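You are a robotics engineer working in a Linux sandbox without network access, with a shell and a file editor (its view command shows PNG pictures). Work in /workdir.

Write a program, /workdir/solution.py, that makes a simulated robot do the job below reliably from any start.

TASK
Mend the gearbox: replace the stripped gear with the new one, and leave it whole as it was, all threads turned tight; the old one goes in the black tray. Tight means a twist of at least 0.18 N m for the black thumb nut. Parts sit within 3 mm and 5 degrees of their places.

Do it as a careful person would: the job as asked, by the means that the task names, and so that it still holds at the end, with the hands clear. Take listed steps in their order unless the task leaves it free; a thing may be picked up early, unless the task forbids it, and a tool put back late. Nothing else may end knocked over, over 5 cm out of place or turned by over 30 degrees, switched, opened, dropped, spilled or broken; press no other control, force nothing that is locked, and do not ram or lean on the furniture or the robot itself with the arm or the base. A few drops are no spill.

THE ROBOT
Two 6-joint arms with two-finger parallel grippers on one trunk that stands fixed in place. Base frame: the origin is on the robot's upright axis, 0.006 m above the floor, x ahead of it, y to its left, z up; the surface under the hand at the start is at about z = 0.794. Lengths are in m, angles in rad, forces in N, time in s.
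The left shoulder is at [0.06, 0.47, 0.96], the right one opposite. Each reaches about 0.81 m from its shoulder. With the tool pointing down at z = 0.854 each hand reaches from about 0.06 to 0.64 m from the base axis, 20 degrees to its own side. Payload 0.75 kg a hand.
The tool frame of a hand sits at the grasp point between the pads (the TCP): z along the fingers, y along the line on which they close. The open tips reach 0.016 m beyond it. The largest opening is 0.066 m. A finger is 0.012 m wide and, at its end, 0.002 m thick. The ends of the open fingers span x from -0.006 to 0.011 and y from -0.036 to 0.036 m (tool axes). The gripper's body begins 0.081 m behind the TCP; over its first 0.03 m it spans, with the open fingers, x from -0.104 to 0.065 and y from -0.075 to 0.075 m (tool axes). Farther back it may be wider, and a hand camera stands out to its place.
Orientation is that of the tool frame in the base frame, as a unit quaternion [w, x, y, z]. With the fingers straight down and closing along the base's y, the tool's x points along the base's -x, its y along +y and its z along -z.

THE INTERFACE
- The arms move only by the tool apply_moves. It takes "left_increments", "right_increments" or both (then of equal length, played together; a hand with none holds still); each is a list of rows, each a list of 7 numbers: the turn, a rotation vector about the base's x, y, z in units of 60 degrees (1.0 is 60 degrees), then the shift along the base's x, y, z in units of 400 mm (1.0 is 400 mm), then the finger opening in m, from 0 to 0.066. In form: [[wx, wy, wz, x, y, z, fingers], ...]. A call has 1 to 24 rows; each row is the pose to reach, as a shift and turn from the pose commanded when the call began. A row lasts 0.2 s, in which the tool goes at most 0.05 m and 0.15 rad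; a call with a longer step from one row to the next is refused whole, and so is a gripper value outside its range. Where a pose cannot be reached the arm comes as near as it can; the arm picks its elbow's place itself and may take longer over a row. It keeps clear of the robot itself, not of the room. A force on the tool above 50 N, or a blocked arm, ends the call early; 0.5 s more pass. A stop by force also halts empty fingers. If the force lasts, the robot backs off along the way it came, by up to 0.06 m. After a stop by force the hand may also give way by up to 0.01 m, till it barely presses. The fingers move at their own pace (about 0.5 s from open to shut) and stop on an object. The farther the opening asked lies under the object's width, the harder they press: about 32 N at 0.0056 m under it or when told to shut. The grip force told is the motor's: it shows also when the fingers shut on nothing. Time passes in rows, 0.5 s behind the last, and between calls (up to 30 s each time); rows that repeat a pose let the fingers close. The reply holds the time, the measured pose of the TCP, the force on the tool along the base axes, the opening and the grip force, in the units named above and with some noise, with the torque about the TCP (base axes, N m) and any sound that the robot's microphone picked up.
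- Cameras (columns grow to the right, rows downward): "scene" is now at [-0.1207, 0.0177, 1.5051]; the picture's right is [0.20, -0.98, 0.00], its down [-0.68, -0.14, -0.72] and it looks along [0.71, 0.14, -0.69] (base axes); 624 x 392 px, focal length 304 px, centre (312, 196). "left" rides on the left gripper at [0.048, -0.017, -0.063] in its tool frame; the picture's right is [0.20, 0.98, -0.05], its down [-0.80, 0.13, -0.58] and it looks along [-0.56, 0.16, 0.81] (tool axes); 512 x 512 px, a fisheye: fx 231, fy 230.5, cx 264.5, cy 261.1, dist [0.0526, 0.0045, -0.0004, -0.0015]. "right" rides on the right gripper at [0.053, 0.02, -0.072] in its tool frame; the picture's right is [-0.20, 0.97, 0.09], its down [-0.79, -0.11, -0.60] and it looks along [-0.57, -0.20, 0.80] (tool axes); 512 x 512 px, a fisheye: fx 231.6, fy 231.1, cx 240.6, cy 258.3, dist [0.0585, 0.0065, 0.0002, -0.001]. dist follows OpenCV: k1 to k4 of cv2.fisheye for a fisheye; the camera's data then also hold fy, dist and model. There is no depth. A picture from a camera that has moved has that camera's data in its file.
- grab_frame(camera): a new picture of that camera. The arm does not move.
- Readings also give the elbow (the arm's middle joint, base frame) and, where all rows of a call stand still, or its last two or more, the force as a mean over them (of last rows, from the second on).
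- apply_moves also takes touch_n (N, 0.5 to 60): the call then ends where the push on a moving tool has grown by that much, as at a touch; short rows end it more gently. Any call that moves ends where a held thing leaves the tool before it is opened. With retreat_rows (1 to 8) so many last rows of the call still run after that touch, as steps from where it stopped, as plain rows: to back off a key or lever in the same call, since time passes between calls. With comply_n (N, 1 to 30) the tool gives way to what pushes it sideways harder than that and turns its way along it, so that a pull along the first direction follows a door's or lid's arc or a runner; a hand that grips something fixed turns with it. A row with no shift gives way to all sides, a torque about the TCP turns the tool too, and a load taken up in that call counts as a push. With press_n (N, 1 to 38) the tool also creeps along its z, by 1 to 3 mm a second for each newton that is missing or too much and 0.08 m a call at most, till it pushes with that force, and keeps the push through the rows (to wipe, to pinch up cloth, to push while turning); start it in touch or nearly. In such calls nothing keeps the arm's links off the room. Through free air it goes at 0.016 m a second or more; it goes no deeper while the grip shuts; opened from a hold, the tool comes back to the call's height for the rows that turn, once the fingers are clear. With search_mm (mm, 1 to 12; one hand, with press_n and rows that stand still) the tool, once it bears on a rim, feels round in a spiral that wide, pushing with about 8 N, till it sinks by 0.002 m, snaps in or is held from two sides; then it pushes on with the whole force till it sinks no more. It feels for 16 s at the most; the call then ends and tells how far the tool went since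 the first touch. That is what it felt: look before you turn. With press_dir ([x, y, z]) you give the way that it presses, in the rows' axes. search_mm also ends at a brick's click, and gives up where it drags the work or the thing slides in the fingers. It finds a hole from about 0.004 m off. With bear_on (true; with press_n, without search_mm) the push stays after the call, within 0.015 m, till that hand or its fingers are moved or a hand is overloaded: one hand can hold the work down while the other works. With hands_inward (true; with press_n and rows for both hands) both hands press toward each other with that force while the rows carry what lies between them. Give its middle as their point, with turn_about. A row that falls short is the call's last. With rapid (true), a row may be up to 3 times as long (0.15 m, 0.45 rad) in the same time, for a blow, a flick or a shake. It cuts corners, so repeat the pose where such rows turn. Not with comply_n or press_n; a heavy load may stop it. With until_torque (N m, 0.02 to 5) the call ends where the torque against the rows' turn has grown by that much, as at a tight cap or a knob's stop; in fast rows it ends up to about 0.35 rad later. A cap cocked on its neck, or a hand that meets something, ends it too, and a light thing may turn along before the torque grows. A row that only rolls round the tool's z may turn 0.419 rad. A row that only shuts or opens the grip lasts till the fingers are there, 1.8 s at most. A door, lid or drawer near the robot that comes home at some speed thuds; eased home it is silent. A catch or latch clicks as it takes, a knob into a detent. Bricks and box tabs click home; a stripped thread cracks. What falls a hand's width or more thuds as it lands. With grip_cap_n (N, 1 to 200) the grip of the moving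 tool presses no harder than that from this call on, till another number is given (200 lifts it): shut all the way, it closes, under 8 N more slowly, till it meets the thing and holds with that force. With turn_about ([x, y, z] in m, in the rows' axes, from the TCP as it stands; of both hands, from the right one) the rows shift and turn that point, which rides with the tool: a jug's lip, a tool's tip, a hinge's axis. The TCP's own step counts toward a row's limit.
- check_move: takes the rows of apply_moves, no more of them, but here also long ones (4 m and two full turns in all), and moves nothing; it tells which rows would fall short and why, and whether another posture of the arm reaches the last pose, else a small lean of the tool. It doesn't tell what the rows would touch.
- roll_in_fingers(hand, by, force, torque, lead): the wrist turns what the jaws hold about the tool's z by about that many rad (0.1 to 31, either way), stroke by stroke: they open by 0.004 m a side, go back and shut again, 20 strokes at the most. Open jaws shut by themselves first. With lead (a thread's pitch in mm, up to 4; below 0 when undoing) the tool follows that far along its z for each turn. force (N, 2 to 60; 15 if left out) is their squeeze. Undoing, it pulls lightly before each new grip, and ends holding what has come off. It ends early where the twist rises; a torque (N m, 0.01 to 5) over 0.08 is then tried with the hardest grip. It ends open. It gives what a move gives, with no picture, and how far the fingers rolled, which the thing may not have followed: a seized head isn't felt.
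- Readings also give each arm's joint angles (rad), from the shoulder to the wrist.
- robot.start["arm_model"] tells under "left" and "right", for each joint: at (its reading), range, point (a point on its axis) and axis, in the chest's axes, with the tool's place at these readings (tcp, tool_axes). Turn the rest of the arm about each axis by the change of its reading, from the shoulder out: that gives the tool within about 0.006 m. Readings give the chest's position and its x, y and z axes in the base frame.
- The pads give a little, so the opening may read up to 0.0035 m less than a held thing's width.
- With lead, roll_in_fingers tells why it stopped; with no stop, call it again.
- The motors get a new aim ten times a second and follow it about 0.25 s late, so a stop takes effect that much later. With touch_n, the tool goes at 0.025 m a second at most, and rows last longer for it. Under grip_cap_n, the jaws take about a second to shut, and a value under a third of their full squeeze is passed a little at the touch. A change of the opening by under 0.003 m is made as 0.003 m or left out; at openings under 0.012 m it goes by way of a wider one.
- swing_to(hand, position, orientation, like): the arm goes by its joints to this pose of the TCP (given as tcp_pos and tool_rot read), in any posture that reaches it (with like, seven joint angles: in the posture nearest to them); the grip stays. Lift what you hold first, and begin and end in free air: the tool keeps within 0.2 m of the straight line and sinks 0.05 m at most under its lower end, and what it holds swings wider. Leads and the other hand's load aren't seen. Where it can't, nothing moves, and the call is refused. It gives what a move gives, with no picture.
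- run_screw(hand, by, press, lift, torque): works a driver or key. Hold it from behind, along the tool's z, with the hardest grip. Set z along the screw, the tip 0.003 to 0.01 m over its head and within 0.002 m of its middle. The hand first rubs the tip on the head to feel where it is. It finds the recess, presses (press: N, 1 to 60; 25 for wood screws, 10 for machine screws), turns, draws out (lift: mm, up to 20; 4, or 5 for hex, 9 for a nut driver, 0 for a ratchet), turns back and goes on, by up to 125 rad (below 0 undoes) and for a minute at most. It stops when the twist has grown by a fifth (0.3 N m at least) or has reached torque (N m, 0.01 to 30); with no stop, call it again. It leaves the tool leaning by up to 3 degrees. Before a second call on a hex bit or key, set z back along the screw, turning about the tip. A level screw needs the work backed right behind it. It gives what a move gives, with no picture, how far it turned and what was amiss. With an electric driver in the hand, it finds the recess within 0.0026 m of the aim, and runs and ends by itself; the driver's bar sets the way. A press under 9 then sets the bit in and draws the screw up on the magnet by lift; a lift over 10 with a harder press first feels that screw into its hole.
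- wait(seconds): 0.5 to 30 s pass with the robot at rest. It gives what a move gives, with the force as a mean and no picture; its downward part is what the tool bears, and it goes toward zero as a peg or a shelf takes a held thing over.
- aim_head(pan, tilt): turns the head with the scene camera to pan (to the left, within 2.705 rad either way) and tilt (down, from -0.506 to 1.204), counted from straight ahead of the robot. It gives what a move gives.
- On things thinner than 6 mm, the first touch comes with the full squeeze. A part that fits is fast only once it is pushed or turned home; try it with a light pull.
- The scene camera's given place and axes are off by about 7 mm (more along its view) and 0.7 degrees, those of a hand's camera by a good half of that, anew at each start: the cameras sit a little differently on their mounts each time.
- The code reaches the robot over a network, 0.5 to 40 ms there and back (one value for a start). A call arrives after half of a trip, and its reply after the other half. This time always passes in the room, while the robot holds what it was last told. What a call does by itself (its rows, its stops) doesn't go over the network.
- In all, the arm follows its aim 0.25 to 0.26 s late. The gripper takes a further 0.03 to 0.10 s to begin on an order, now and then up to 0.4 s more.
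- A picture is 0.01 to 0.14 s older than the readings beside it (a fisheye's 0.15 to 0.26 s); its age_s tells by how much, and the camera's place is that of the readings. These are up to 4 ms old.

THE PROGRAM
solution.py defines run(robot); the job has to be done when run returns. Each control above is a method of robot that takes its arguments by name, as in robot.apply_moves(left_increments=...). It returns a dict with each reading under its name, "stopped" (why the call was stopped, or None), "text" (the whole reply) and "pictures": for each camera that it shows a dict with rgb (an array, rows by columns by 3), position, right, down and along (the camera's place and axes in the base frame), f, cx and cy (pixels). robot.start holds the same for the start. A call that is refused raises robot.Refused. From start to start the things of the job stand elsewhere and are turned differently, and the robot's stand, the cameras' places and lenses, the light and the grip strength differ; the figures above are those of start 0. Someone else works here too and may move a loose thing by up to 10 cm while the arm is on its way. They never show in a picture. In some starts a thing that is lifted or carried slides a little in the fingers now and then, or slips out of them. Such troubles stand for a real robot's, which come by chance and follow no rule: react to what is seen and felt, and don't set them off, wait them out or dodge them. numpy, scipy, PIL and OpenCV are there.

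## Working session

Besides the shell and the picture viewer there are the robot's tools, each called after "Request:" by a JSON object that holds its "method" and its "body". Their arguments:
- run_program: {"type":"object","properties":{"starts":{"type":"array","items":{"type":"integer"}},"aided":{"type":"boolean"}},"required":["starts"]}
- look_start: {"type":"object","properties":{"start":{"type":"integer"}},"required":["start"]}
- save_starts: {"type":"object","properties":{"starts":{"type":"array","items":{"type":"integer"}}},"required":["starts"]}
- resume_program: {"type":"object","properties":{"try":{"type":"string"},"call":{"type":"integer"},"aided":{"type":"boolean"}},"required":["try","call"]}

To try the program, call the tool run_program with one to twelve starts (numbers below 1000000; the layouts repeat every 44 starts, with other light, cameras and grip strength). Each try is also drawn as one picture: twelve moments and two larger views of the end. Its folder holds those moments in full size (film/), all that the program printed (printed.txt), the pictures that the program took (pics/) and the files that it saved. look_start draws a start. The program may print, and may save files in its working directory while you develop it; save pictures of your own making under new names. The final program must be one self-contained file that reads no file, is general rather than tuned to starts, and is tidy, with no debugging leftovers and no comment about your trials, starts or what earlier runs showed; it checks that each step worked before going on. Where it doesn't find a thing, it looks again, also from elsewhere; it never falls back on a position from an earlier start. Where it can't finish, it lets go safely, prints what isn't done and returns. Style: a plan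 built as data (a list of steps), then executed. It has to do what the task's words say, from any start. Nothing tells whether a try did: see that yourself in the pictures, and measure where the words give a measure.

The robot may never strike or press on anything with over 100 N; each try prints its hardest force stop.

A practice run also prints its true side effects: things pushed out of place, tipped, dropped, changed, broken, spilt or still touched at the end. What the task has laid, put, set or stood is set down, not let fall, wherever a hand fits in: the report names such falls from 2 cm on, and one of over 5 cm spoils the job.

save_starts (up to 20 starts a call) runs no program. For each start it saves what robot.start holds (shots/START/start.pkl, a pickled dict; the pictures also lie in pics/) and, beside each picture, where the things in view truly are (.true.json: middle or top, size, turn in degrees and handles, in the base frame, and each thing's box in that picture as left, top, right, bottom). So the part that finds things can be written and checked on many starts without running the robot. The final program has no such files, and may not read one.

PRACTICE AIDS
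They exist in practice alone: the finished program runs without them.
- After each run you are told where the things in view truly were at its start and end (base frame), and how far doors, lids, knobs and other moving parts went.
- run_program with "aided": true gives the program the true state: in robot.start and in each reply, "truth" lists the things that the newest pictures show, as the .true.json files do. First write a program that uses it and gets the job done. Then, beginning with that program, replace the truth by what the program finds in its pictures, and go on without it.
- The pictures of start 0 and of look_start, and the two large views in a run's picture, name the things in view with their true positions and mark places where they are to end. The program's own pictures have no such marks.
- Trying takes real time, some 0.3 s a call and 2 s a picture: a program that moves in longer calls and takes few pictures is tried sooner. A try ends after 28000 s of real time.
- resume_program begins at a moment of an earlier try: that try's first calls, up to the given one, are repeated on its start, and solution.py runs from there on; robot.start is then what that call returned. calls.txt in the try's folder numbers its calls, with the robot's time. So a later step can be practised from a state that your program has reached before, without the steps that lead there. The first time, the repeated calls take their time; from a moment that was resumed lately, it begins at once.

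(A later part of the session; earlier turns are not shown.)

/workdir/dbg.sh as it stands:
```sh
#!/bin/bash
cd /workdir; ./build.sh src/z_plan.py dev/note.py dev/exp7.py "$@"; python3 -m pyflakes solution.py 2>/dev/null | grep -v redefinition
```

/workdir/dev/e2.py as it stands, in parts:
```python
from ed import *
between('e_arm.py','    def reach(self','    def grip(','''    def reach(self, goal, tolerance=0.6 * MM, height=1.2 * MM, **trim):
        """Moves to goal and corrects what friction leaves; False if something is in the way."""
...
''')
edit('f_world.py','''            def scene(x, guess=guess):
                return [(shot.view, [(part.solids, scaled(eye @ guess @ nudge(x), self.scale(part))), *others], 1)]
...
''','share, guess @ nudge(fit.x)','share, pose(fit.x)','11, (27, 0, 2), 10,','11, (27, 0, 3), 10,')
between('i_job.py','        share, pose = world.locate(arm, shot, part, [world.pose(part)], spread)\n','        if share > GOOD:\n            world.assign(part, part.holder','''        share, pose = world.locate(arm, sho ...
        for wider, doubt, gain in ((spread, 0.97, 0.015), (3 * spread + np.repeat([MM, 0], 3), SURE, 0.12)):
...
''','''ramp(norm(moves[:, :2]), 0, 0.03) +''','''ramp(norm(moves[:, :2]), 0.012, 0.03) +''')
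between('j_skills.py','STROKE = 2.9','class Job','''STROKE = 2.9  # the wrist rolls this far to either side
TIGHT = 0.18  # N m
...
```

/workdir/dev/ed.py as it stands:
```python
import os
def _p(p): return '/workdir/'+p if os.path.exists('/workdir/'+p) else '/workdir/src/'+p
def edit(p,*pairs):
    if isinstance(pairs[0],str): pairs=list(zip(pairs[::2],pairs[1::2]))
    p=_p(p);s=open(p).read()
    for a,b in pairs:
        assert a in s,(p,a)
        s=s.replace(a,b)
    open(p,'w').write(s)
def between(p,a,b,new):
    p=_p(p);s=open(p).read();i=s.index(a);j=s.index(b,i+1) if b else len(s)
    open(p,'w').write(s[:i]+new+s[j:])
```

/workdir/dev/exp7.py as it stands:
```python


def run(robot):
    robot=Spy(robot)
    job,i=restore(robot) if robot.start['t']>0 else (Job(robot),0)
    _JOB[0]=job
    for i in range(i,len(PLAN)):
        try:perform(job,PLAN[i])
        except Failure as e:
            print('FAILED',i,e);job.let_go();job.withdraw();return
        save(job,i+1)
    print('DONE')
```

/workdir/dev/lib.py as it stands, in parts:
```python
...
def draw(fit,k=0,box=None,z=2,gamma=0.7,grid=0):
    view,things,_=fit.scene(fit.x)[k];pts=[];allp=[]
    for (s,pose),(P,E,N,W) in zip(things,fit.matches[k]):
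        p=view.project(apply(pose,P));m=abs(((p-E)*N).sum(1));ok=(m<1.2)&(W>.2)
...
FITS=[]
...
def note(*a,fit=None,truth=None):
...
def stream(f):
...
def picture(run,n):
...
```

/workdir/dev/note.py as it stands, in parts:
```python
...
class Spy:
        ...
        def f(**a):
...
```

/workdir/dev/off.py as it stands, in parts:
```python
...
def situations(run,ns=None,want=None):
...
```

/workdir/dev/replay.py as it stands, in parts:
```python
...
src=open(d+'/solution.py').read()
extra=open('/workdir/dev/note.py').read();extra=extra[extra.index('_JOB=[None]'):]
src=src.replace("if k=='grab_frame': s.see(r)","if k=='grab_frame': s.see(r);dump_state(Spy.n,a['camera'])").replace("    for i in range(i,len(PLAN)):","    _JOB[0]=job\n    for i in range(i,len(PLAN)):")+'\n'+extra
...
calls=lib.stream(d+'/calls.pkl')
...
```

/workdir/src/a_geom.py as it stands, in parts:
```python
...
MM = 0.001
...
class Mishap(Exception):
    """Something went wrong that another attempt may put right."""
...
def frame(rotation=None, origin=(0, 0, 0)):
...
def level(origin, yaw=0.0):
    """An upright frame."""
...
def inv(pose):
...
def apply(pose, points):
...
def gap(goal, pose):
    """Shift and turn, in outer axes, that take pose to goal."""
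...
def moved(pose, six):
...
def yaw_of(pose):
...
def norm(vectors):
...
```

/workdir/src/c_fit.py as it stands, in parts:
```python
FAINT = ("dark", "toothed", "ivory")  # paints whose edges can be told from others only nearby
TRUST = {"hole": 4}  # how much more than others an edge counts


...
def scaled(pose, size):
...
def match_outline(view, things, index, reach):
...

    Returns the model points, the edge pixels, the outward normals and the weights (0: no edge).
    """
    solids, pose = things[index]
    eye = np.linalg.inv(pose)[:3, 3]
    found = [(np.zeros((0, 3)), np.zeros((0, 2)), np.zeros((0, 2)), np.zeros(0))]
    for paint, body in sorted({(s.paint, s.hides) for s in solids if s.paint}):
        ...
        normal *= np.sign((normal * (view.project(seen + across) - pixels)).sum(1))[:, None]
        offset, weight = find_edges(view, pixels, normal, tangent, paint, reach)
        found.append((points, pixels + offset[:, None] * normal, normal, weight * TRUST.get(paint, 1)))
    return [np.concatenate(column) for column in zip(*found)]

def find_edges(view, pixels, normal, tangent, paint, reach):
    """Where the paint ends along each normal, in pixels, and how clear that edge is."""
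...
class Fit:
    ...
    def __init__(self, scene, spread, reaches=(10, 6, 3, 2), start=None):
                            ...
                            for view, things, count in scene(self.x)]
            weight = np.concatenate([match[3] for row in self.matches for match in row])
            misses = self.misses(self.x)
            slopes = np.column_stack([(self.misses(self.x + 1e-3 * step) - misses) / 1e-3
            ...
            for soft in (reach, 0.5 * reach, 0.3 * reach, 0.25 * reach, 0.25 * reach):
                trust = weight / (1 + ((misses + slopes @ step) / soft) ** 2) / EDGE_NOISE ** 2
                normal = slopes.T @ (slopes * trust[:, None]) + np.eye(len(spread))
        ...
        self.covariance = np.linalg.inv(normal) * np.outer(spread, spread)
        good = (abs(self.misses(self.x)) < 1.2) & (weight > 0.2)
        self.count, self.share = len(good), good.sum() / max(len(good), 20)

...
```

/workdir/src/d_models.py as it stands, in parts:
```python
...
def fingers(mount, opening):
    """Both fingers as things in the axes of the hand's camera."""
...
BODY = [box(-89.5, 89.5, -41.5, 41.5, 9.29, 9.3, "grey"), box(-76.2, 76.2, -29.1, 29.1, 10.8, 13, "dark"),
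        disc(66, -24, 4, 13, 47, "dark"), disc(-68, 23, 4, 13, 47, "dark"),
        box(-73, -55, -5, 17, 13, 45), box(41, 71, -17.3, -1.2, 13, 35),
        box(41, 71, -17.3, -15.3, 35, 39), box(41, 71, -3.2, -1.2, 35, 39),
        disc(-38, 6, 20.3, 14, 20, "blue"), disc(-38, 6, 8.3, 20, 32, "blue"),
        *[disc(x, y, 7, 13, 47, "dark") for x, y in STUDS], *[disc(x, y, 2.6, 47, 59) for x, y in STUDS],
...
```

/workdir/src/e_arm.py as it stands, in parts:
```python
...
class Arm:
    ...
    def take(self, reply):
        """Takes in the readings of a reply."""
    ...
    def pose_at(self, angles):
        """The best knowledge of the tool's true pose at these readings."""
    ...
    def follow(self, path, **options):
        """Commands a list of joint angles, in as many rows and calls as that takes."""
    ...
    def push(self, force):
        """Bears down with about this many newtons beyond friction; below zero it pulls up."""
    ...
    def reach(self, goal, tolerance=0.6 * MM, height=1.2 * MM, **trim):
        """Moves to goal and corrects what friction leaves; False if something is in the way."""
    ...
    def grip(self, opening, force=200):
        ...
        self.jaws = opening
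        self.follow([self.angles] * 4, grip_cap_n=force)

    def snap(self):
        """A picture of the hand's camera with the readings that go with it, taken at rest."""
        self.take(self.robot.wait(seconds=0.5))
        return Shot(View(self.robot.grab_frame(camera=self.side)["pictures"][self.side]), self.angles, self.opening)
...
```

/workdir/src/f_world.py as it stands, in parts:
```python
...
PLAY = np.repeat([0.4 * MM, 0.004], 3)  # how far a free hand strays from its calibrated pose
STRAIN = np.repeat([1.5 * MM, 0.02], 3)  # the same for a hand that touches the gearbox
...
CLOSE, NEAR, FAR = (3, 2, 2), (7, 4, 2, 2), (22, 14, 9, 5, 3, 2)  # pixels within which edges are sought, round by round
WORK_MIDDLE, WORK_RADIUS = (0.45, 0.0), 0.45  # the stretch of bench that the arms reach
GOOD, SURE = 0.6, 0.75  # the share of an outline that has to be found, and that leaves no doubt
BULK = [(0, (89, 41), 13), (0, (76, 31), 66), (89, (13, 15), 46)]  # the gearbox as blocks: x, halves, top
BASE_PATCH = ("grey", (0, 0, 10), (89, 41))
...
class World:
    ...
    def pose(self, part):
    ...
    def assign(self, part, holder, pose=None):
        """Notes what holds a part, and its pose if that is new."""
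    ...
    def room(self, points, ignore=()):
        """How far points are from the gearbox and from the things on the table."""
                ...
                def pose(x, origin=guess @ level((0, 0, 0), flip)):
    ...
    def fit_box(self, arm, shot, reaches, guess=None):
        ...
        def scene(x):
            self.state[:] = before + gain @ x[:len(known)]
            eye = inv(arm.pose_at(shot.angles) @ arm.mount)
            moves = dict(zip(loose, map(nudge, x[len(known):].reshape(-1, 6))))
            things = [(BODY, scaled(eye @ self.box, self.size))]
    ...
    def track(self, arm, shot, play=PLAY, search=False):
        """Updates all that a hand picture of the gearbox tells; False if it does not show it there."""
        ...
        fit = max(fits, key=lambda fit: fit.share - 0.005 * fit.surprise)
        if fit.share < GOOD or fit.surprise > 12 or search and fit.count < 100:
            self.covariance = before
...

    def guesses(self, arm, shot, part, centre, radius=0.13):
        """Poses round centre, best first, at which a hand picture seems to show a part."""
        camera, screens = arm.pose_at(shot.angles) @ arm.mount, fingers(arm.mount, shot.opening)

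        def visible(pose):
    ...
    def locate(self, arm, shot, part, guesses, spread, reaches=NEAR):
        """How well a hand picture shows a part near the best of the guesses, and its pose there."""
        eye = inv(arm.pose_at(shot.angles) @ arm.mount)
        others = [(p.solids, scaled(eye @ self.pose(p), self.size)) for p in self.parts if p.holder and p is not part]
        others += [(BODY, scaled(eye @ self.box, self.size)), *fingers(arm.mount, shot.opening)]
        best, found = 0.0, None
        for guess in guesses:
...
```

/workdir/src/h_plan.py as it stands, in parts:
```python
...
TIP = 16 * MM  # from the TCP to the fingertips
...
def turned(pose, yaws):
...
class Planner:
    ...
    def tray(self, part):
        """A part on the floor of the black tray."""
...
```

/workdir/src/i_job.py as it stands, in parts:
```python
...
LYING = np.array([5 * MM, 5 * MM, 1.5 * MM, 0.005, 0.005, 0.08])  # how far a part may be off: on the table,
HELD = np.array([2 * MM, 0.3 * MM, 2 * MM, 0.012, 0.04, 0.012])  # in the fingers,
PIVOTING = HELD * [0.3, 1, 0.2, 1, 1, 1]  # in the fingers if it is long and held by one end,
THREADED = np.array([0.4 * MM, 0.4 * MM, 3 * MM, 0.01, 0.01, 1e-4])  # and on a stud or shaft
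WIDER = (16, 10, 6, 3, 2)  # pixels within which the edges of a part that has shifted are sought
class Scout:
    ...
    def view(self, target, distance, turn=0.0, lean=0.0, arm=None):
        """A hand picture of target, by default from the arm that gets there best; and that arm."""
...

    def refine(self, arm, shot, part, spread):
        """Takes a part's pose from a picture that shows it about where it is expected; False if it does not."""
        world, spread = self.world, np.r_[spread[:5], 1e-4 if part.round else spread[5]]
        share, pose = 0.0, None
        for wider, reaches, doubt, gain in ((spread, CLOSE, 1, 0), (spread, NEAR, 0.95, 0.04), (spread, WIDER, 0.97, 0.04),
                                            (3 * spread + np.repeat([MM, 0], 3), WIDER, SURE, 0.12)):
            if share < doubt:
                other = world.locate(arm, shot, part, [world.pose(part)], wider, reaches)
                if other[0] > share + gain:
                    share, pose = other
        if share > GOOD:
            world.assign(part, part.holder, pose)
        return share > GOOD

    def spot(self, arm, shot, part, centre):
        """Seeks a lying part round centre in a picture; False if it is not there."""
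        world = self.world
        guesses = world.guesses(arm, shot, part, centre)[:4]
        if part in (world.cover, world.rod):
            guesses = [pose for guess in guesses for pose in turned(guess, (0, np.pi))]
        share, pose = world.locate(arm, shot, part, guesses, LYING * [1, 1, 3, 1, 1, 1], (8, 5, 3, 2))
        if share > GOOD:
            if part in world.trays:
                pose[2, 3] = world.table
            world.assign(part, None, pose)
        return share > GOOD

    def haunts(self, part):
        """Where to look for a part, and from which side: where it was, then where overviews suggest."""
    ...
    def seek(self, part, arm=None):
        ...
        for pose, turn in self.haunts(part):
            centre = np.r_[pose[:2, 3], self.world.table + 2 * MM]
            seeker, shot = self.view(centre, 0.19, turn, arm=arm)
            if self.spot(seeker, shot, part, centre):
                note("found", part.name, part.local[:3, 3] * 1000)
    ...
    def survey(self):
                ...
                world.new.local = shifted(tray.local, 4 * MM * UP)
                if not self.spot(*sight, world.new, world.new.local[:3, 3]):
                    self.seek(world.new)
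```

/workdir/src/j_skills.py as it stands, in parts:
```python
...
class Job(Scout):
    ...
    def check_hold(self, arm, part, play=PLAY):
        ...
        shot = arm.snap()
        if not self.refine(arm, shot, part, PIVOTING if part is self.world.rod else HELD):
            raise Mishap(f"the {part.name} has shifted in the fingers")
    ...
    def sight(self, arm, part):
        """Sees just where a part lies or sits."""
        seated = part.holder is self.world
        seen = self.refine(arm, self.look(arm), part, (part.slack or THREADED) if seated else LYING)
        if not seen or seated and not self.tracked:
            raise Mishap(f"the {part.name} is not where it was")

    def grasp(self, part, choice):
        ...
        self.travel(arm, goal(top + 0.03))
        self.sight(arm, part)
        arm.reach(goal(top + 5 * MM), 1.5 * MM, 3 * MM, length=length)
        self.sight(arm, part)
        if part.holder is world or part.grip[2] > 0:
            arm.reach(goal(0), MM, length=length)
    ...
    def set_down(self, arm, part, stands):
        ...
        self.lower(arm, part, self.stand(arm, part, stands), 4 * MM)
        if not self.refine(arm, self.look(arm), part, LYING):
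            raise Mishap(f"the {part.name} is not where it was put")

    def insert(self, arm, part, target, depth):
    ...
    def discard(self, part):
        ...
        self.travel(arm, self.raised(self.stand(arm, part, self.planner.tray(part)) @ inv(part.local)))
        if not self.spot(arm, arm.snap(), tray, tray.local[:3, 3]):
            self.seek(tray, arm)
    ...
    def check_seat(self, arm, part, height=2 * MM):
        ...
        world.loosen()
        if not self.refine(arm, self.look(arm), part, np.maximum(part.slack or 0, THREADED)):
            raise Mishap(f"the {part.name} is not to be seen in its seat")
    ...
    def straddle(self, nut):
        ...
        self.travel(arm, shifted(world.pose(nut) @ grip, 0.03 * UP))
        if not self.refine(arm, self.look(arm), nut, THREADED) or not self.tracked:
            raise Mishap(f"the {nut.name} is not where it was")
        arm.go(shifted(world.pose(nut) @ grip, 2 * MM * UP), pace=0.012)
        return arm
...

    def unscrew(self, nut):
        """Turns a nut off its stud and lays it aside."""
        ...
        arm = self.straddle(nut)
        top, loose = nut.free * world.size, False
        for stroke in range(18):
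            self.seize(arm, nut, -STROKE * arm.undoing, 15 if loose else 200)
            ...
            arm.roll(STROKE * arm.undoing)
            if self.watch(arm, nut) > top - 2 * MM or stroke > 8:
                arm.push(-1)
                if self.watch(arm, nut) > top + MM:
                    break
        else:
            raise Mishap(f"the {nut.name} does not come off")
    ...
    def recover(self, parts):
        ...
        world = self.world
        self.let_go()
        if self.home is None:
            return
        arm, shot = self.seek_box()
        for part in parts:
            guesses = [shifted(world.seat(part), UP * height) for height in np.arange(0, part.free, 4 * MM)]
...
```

View /workdir/dev/m.png

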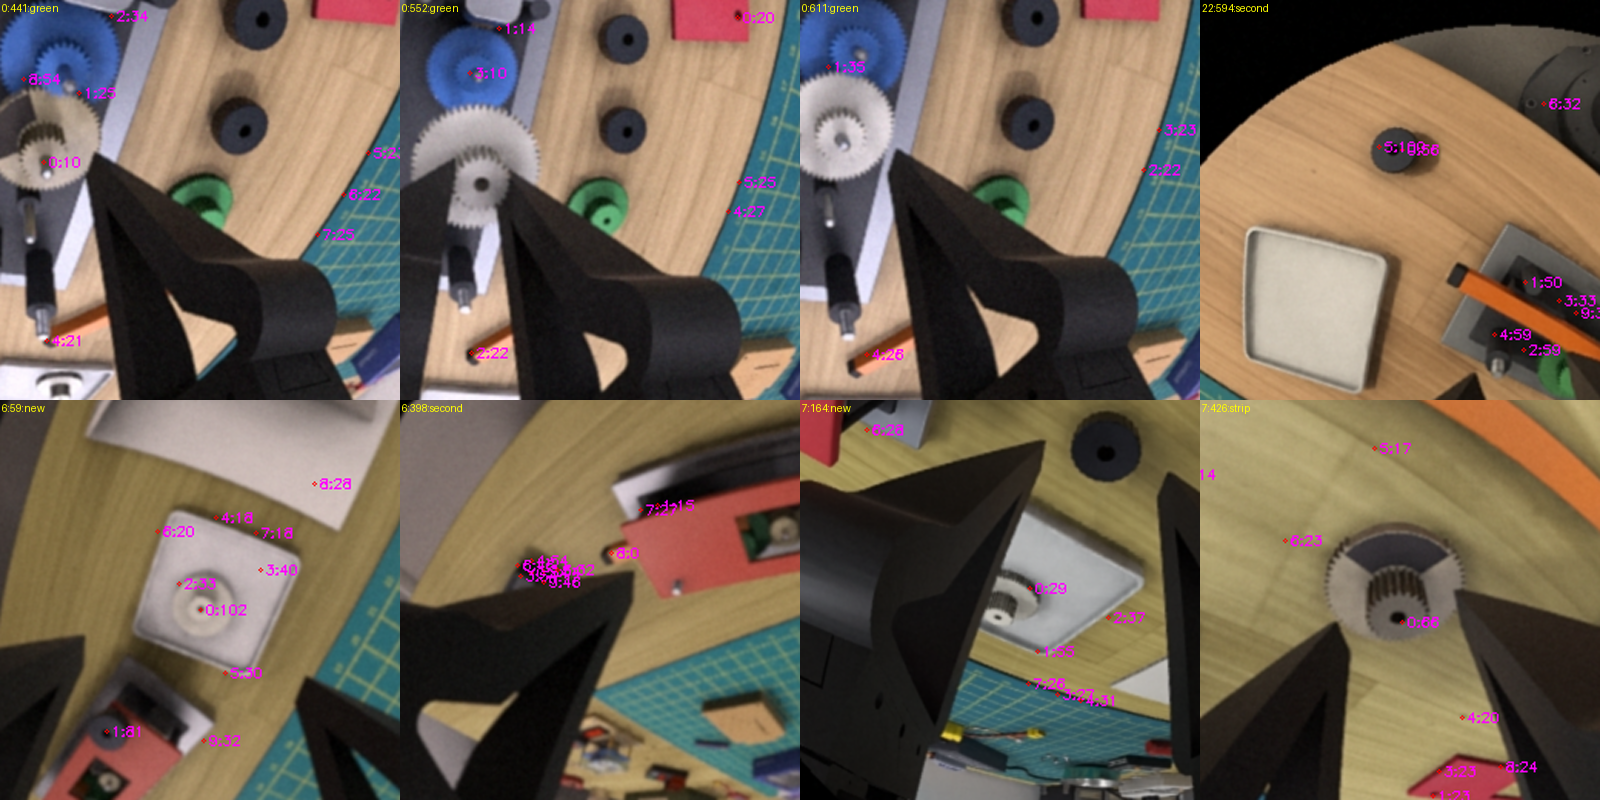

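```bash
cd /workdir/dev; python3 - <<'EOF'
from ed import *
edit('c_fit.py','''    Returns the model points, the edge pixels, the outward normals and the weights (0: no edge).
''','''    Returns the model points, the edge pixels, the outward normals, the edges' clearness and their weights.
''','''np.zeros((0, 2)), np.zeros(0))]''','''np.zeros((0, 2)), np.zeros(0), np.zeros(0))]''',
'''        offset, weight = find_edges(view, pixels, normal, tangent, paint, reach)
        found.append((points, pixels + offset[:, None] * normal, normal, weight * TRUST.get(paint, 1)))''',
'''        offset, clear = find_edges(view, pixels, normal, tangent, paint, reach)
        weight = np.full(len(points), 4 if paint == "hole" else 1)
        found.append((points, pixels + offset[:, None] * normal, normal, clear, weight))''',
'''TRUST = {"hole": 4}  # how much more than others an edge counts
''','',
'''            weight = np.concatenate([match[3] for row in self.matches for match in row])
''','''            clear, weight = np.hstack([match[3:] for row in self.matches for match in row])
''','trust = weight / (1','trust = clear * weight / (1','''(weight > 0.2)
        self.count, self.share = len(good), good.sum() / max(len(good), 20)''','''(clear > 0.2)
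        self.count, self.share = len(good), weight[good].sum() / max(weight.sum(), 20)''')
edit('f_world.py','''        camera, screens = arm.pose_at(shot.angles) @ arm.mount, fingers(arm.mount, shot.opening)
''','''        camera, screens = arm.pose_at(shot.angles) @ arm.mount, self.screens(arm, shot, part)
''','''        others = [(p.solids, scaled(eye @ self.pose(p), self.size)) for p in self.parts if p.holder and p is not part]
        others += [(BODY, scaled(eye @ self.box, self.size)), *fingers(arm.mount, shot.opening)]
''','','''        eye = inv(arm.pose_at(shot.angles) @ arm.mount)
        best, found''','''        eye, others = inv(arm.pose_at(shot.angles) @ arm.mount), self.screens(arm, shot, part)
        best, found''','''    def guesses(self''','''    def screens(self, arm, shot, part):
        """The things that may hide a part in a hand picture."""
        eye = inv(arm.pose_at(shot.angles) @ arm.mount)
        holders = [arm] if part is self.case else [arm, self]
        return [(p.solids, scaled(eye @ self.pose(p), self.size)) for p in (self.case, *self.parts)
                if p.holder in holders and p is not part] + fingers(arm.mount, shot.opening)

    def guesses(self''')
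edit('dev/note.py','(P,E,N,W)','(P,E,N,W,_)');edit('dev/lib.py','(P,E,N,W)','(P,E,N,W,_)')
EOF
export OMP_NUM_THREADS=1 OPENBLAS_NUM_THREADS=1; python3 e_spot.py gear nut rod cover 022_start{0,22,35} >/tmp/a & python3 e_spot.py gear nut rod cover 022_start{4,6,7} >/tmp/b; wait; cat /tmp/a /tmp/b | sed -E 's/ [0-9]+[a-z] #0=(8|9|10)[0-9] f([0-9]|[1-5][0-9]);/./g'
```

```text
 0: 
 4: Traceback (most recent call last):
  File "/workdir/dev/e_spot.py", line 20, in <module>
    share,pose=w.locate(arm,shot,part,turned(g,(0,np.pi) if part in(w.cover,w.rod) else [0]),LYING*[1,1,3,1,1,1],(8,5,3,2))
               ~~~~~~~~^^^^^^^^^^^^^^^^^^^^^^^^^^^^^^^^^^^^^^^^^^^^^^^^^^^^^^^^^^^^^^^^^^^^^^^^^^^^^^^^^^^^^^^^^^^^^^^^^^^^
  File "/workdir/src/f_world.py", line 234, in locate
    fit = Fit(scene, spread, reaches)
  File "/workdir/src/c_fit.py", line 158, in __init__
    misses = self.misses(self.x)
  File "/workdir/src/c_fit.py", line 174, in misses
    for (_, pose), (points, edges, normals, _) in zip(things, row)])
                   ^^^^^^^^^^^^^^^^^^^^^^^^^^^
ValueError: too many values to unpack (expected 4)
Traceback (most recent call last):
  File "/workdir/dev/e_spot.py", line 20, in <module>
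    share,pose=w.locate(arm,shot,part,turned(g,(0,np.pi) if part in(w.cover,w.rod) else [0]),LYING*[1,1,3,1,1,1],(8,5,3,2))
               ~~~~~~~~^^^^^^^^^^^^^^^^^^^^^^^^^^^^^^^^^^^^^^^^^^^^^^^^^^^^^^^^^^^^^^^^^^^^^^^^^^^^^^^^^^^^^^^^^^^^^^^^^^^^
  File "/workdir/src/f_world.py", line 234, in locate
    fit = Fit(scene, spread, reaches)
  File "/workdir/src/c_fit.py", line 158, in __init__
    misses = self.misses(self.x)
  File "/workdir/src/c_fit.py", line 174, in misses
    for (_, pose), (points, edges, normals, _) in zip(things, row)])
                   ^^^^^^^^^^^^^^^^^^^^^^^^^^^
ValueError: too many values to unpack (expected 4)
```

```bash
cd /workdir/dev; python3 - <<'EOF'
from ed import *
edit('c_fit.py','(points, edges, normals, _) in','(points, edges, normals, *_) in')
EOF
export OMP_NUM_THREADS=1 OPENBLAS_NUM_THREADS=1; python3 e_spot.py gear nut rod cover 022_start{0,22,35} >/tmp/a & python3 e_spot.py gear nut rod cover 022_start{4,6,7} >/tmp/b; wait; cat /tmp/a /tmp/b | sed -E 's/ [0-9]+[a-z] #0=(8|9|10)[0-9] f([0-9]|[1-5][0-9]);/./g'
```

```text
 0:.......... 392r #0=71 f62;......... 441g NONE f44; 445f #0=98 f62;. 445g NONE f33;................ 552g NONE f43;. 555g #2=44 f44; 574f #0=100 f69; 574g NONE f36;. 578g NONE f50;.. 611g NONE f50;................... 779s #0=100 f67;........ 
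 22:........ 347r #0=91 f64;...... 540r #0=97 f65; 545r #0=90 f73;. 594s #0=56 f32;...................... 
 35:..... 358r #0=87 f65;. 411r #3=31 f51; 422r #2=48 f27;.................... 856f #0=79 f11;. 863f #0=64 f23; 866f #0=70 f15;.. 956r #0=76 f57;........ 
 4: 47n #0=78 f35;...... 351r #0=98 f65; 390g #0=95 f64;..... 
 6:..... 76n #0=78 f51; 92n #0=77 f44;.. 398s NONE f29;. 465r #0=79 f47;... 639s NONE f38;. 660s NONE f33; 
 7:.. 164n NONE f52; 260f #1=100 f49;..... 383n NONE f35; 414r #0=79 f45;.... 426s #0=71 f42;.... 469n #1=85 f44;................. 
```

```bash
cd /workdir/dev; cat > e_box.py <<'EOF'
from off import *
for run in [a for a in sys.argv[1:] if '_start' in a]:
    print('\n',run[9:],end=': ');S=[]
    for n,job,arm,shot,T,st in situations(run,want=lambda j,a,s:a and a.bracket is not a.told and 'seek_box' not in s and norm((a.pose-j.world.box)[:2,3])<.1):
        w=job.world
        for p in w.parts:
            if p.holder is arm: job.refine(arm,shot,p,PIVOTING if p is w.rod else HELD)
        FITS.clear();ok=w.track(arm,shot,STRAIN if 'check_hold' in st else PLAY);f=max(FITS,key=lambda f:f.share-.005*f.surprise);S.append(f.share)
        if f.share<.68 or f.surprise>5: print(n,[p.name[:3] for p in w.parts if p.holder is arm],f'{f.count} {f.share*100:.0f} s{f.surprise:.1f};',end=' ')
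    print('median',np.median(S).round(2),len(S),end='')
EOF
export OMP_NUM_THREADS=1 OPENBLAS_NUM_THREADS=1; python3 e_box.py 022_start{0,22,35} >/tmp/a & python3 e_box.py 022_start{4,6,7} >/tmp/b; wait; cat /tmp/a /tmp/b
```

```text
 0: 629 ['gre'] 124 64 s1.5; median 0.92 109
 22: 676 ['cov'] 218 62 s2.3; 725 ['cov'] 214 65 s1.8; 779 ['cov'] 197 68 s3.8; 881 ['cov'] 211 66 s2.3; median 0.92 71
 35: median 0.96 130
 4: median 0.95 49
 6: 36 [] 352 95 s5.3; 388 ['cov'] 205 66 s0.9; median 0.95 59
 7: 277 ['cov'] 134 55 s0.8; 304 ['cov'] 150 66 s0.7; median 0.95 99
```

```bash
cd /workdir/dev; cat > jumps.py <<'EOF'
"""things whose true place changed between pictures while no hand was near them"""
from lib import *
for run in sys.argv[1:]:
    last={};near={};print(run,end=': ')
    for n,k,a,r in stream(f'/workdir/runs/{run}/calls.pkl'):
        if k!='grab_frame':
            for name,(m,c) in last.items():
                near[name]=min(near[name],*[norm(np.array(r[h+'_tcp_pos'])-c) for h in('left','right')])
            continue
        for t in r.get('truth') or []:
            if 'centre' not in t or 'nut' in t['name']:continue
            c=np.array(t['centre']);name=t['name']
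            if name in last and norm(c-last[name][1])>.004 and near[name]>.075: print(name,last[name][0],n,(c-last[name][1])*1000,round(near[name]*1000),end='; ')
            last[name]=n,c;near[name]=9
    print()
EOF
python3 jumps.py 020_start{12,35} 022_start{0,22,35,4,6,7} | cut -c1-600; cat ../runs/022_start7/printed.txt | head
```

```text
020_start12: new gear 402 415 [-88.  -3. -14.] 84; new gear 437 442 [ 13. 250.  76.] 99; green gear 489 494 [ 23. 143.  82.] 104; orange pusher rod 554 560 [-141. -139.   73.] 91; red gearbox cover 604 609 [ -92. -127.   80.] 106; gearbox 755 773 [12. 20.  0.] 77; green gear 755 773 [ 7. 17.  0.] 91; orange pusher rod 755 773 [-2. 19.  0.] 124; gearbox 887 907 [-23.  -3.   0.] 85; blue gear 887 907 [-48. -13.   0.] 122; new gear 887 907 [-31.  -3.   0.] 93; red gearbox cover 887 907 [-24.  -4.   0.] 77; 
020_start35: new gear 418 423 [   2. -164.   60.] 92; green gear 469 474 [-113.  276.   61.] 101; orange pusher rod 523 528 [-44. 225.  56.] 105; red gearbox cover 773 778 [-108.   91.   80.] 111; 
022_start0: new gear 505 521 [-64.  88. -13.] 98; new gear 546 552 [  9. 153.  66.] 94; green gear 629 635 [-95.  14.  74.] 101; orange pusher rod 683 688 [-87.  67.  62.] 110; red gearbox cover 737 742 [-126. -153.   79.] 110; 
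022_start22: new gear 455 460 [-77. 158.  57.] 96; green gear 505 510 [-103.  249.   58.] 105; orange pusher rod 553 558 [  5. 191.  56.] 105; red gearbox cover 619 624 [-104. -110.   77.] 110; red gearbox cover 668 673 [-103. -108.   71.] 109; red gearbox cover 717 722 [-100.  -97.   78.] 107; red gearbox cover 771 776 [-102.  -98.   81.] 108; red gearbox cover 818 823 [-98. -97.  75.] 106; red gearbox cover 873 878 [-100.  -94.   75.] 109; 
022_start35: new gear 446 451 [   1. -169.   57.] 94; new gear 610 615 [  54. -100.   59.] 98; new gear 740 746 [-119.  -39.   68.] 97; new gear 866 871 [-118.  -40.   69.] 97; green gear 914 919 [-113.  293.   61.] 99; orange pusher rod 969 974 [-54. 225.  61.] 108; red gearbox cover 1059 1064 [-128.  108.   79.] 115; 
022_start4: stripped gear 204 208 [-1. -4.  0.] 79; 
022_start6: 
022_start7: stripped gear 438 442 [  84. -116.   90.] 100; new gear 478 483 [-103. -132.   62.] 97; green gear 532 537 [-190. -189.   61.] 98; orange pusher rod 583 589 [ 38. 109.  59.] 102; red gearbox cover 653 658 [-109.    9.   75.] 100; blue gear 1067 1119 [-9. -5.  0.] 95; 
take off the cover: the gearbox moved with the cover
DONE
```

```bash
cd /workdir/dev; python3 - <<'EOF'
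from ed import *
edit('f_world.py','''GOOD, SURE = 0.6, 0.75  # the share of an outline that has to be found, and that leaves no doubt
''','''FAIR, GOOD, SURE = 0.42, 0.6, 0.7  # the share of an outline that shows a thing: where expected, nearby, anywhere
''','''        if fit.share < GOOD or fit.surprise > 12 or search and fit.count < 100:''','''        if fit.share < (GOOD if search or fit.surprise > 4 else FAIR) or fit.surprise > 12 or search and fit.count < 100:''')
between('i_job.py','    def refine(','    def haunts','''    def refine(self, arm, shot, part, spread):
        """Takes a part's pose from a picture that shows it about where it is expected; gives how well it does."""
        world, spread = self.world, np.r_[spread[:5], 1e-4 if part.round else spread[5]]
        share, pose = 0.0, None
        for wider, reaches, doubt, gain in ((spread, CLOSE, 1, 0), (spread, NEAR, 0.95, 0.04), (spread, WIDER, 0.97, 0.03),
                                            (3 * spread + np.repeat([MM, 0], 3), WIDER, 0.75, 0.12)):
            if share < doubt:
                other = world.locate(arm, shot, part, [world.pose(part)], wider, reaches)
                if other[0] > share + gain:
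                    share, pose = other
        if share > GOOD:
            world.assign(part, part.holder, pose)
        return share

    def spot(self, arm, shot, part):
        """Seeks a lying part in a picture, round where it is thought to be; False if it is not there."""
        world = self.world
        guesses = world.guesses(arm, shot, part, np.r_[part.local[:2, 3], world.table + 2 * MM])
        if part in (world.cover, world.rod):
            guesses = [pose for guess in guesses for pose in turned(guess, (0, np.pi))]
        share, pose = world.locate(arm, shot, part, guesses, LYING * [1, 1, 3, 1, 1, 1], (8, 5, 3, 2))
        if share > SURE:
            if part in world.trays:
                pose[2, 3] = world.table
            world.assign(part, None, pose)
        return share > SURE

''')
edit('i_job.py','''            centre = np.r_[pose[:2, 3], self.world.table + 2 * MM]
            seeker, shot = self.view(centre, 0.19, turn, arm=arm)
            if self.spot(seeker, shot, part, centre):''','''            part.local = level((*pose[:2, 3], self.world.table), yaw_of(pose))
            seeker, shot = self.view(part.local[:3, 3], 0.19, turn, arm=arm)
            if self.spot(seeker, shot, part):''','''self.spot(*sight, world.new, world.new.local[:3, 3])''','''self.spot(*sight, world.new)''')
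edit('j_skills.py','''        if not self.refine(arm, shot, part, PIVOTING if part is self.world.rod else HELD):''','''        if self.refine(arm, shot, part, PIVOTING if part is self.world.rod else HELD) < FAIR:''',
'''        seated = part.holder is self.world
        seen = self.refine(arm, self.look(arm), part, (part.slack or THREADED) if seated else LYING)
        if not seen or seated and not self.tracked:
            raise Mishap(f"the {part.name} is not where it was")
''','''        shot, last = self.look(arm), part.local
        if part.holder is self.world:
            seen = self.tracked and self.refine(arm, shot, part, part.slack or THREADED) > FAIR
        else:
            share = self.refine(arm, shot, part, LYING)
            seen = share > 0.85 or self.spot(arm, shot, part) or share > GOOD
            if part.round:
                part.local = frame(last[:3, :3], part.local[:3, 3])
        if not seen or norm((part.local - last)[:3, 3]) > 0.02:
            raise Mishap(f"the {part.name} is not where it was")
''',
'''        if not self.refine(arm, self.look(arm), part, LYING):
            raise Mishap(f"the {part.name} is not where it was put")
''','''        self.sight(arm, part)
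''','self.spot(arm, arm.snap(), tray, tray.local[:3, 3])','self.spot(arm, arm.snap(), tray)',
'''        if not self.refine(arm, self.look(arm), part, np.maximum(part.slack or 0, THREADED)):''','''        if self.refine(arm, self.look(arm), part, np.maximum(part.slack or 0, THREADED)) < GOOD:''',
'''        if not self.refine(arm, self.look(arm), nut, THREADED) or not self.tracked:
            raise Mishap(f"the {nut.name} is not where it was")
''','''        self.sight(arm, nut)
''',
'''            if self.watch(arm, nut) > top - 2 * MM or stroke > 8:
                arm.push(-1)
                if self.watch(arm, nut) > top + MM:
                    break
''','''            if (self.watch(arm, nut) > 3.5 * MM or stroke > 6) and self.tug(arm, nut):
                break
''','''        top, loose = nut.free * world.size, False
''','''        loose = False
''','''    def unscrew(self''','''    def tug(self, arm, nut):
        """Pulls lightly on a gripped nut; True if it comes off its stud."""
        low = self.raised_by(nut)
        for least in (1.7 * MM, 3 * MM, 4.5 * MM):
            arm.push(-1)
            rise = self.watch(arm, nut) - low
            if rise > 4.5 * MM:
                return True
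            if rise < least:
                break
        arm.push(1)
        return False

    def unscrew(self''',
'''        self.let_go()
        if self.home is None:
            return
        arm, shot = self.seek_box()
''','''        touched = any(world.room(apply(arm.pose, (0, 0, TIP)), world.parts + world.trays) < 0.01 for arm in world.arms)
        self.let_go()
        if self.home is None:
            return
        last = world.box
        arm, shot = self.seek_box()
        if not touched and norm((world.box - last)[:2, 3]) > 0.02:
            self.home = moved(self.home, gap(world.box, last))  # someone else has moved it
''')
edit('e_arm.py','''        self.follow([self.angles] * 4, grip_cap_n=force)
''','''        self.follow([self.angles] * 4, grip_cap_n=force)
        for _ in range(3):
            if abs(self.opening - opening) > 2 * MM and self.reply[self.side + "_grip_force"] < 5:
                self.take(self.robot.wait(seconds=0.5))
''')
EOF
cd ..; ./dbg.sh; python3 - <<'EOF'
import sys;sys.path.insert(0,'dev')
from lib import *
for run in ('022_start0','022_start6'):
  print(sorted({(a['grip_cap_n'],round([v for x,v in a.items() if 'incr' in x][0][-1][6]*1000),round(r[[x for x in a if 'incr' in x][0].split('_')[0]+'_opening']*1000),round(r[[x for x in a if 'incr' in x][0].split('_')[0]+'_grip_force']/2)*2) for n,k,a,r in stream(f'/workdir/runs/{run}/calls.pkl') if 'grip_cap_n' in a}))
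EOF
```

```text
[(15, 0, 24, 8), (15, 0, 24, 12), (18, 0, 24, 16), (25, 0, 9, 22), (25, 0, 13, 20), (25, 0, 13, 22), (25, 0, 13, 26), (25, 0, 18, 22), (25, 0, 18, 24), (25, 0, 24, 22), (25, 0, 24, 24), (25, 0, 24, 26), (25, 0, 57, 24), (25, 0, 57, 26), (200, 0, 23, 32), (200, 0, 24, 32), (200, 0, 57, 32), (200, 24, 24, 0), (200, 30, 29, 0), (200, 30, 30, 0), (200, 34, 34, 0), (200, 39, 39, 0), (200, 43, 42, 0), (200, 43, 43, 0), (200, 66, 65, 0), (200, 66, 66, 0)]
[(15, 0, 21, 0), (15, 0, 26, 8), (15, 0, 26, 10), (15, 0, 26, 12), (15, 0, 26, 14), (15, 0, 27, 4), (25, 0, 10, 24), (25, 0, 15, 22), (25, 0, 15, 24), (25, 0, 19, 22), (25, 0, 26, 26), (25, 0, 62, 22), (25, 0, 62, 24), (200, 0, 25, 34), (200, 0, 26, 34), (200, 25, 25, 0), (200, 31, 31, 0), (200, 35, 35, 0), (200, 41, 41, 0), (200, 45, 44, 0), (200, 45, 45, 0), (200, 66, 65, 0), (200, 66, 66, 0)]
```

```bash
cd /workdir/dev; python3 - <<'EOF'
from ed import *
edit('j_skills.py','''        arm.reach(goal(top + 5 * MM), 1.5 * MM, 3 * MM, length=length)
        self.sight(arm, part)
''','''        for _ in range(3):
            arm.reach(goal(top + 5 * MM), 1.5 * MM, 3 * MM, length=length)
            self.sight(arm, part)
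            if norm(gap(goal(0), arm.pose)[:2]) < 4 * MM:
                break
''')
EOF
cd ..; ./dbg.sh; echo ok
```

```text
ok
```

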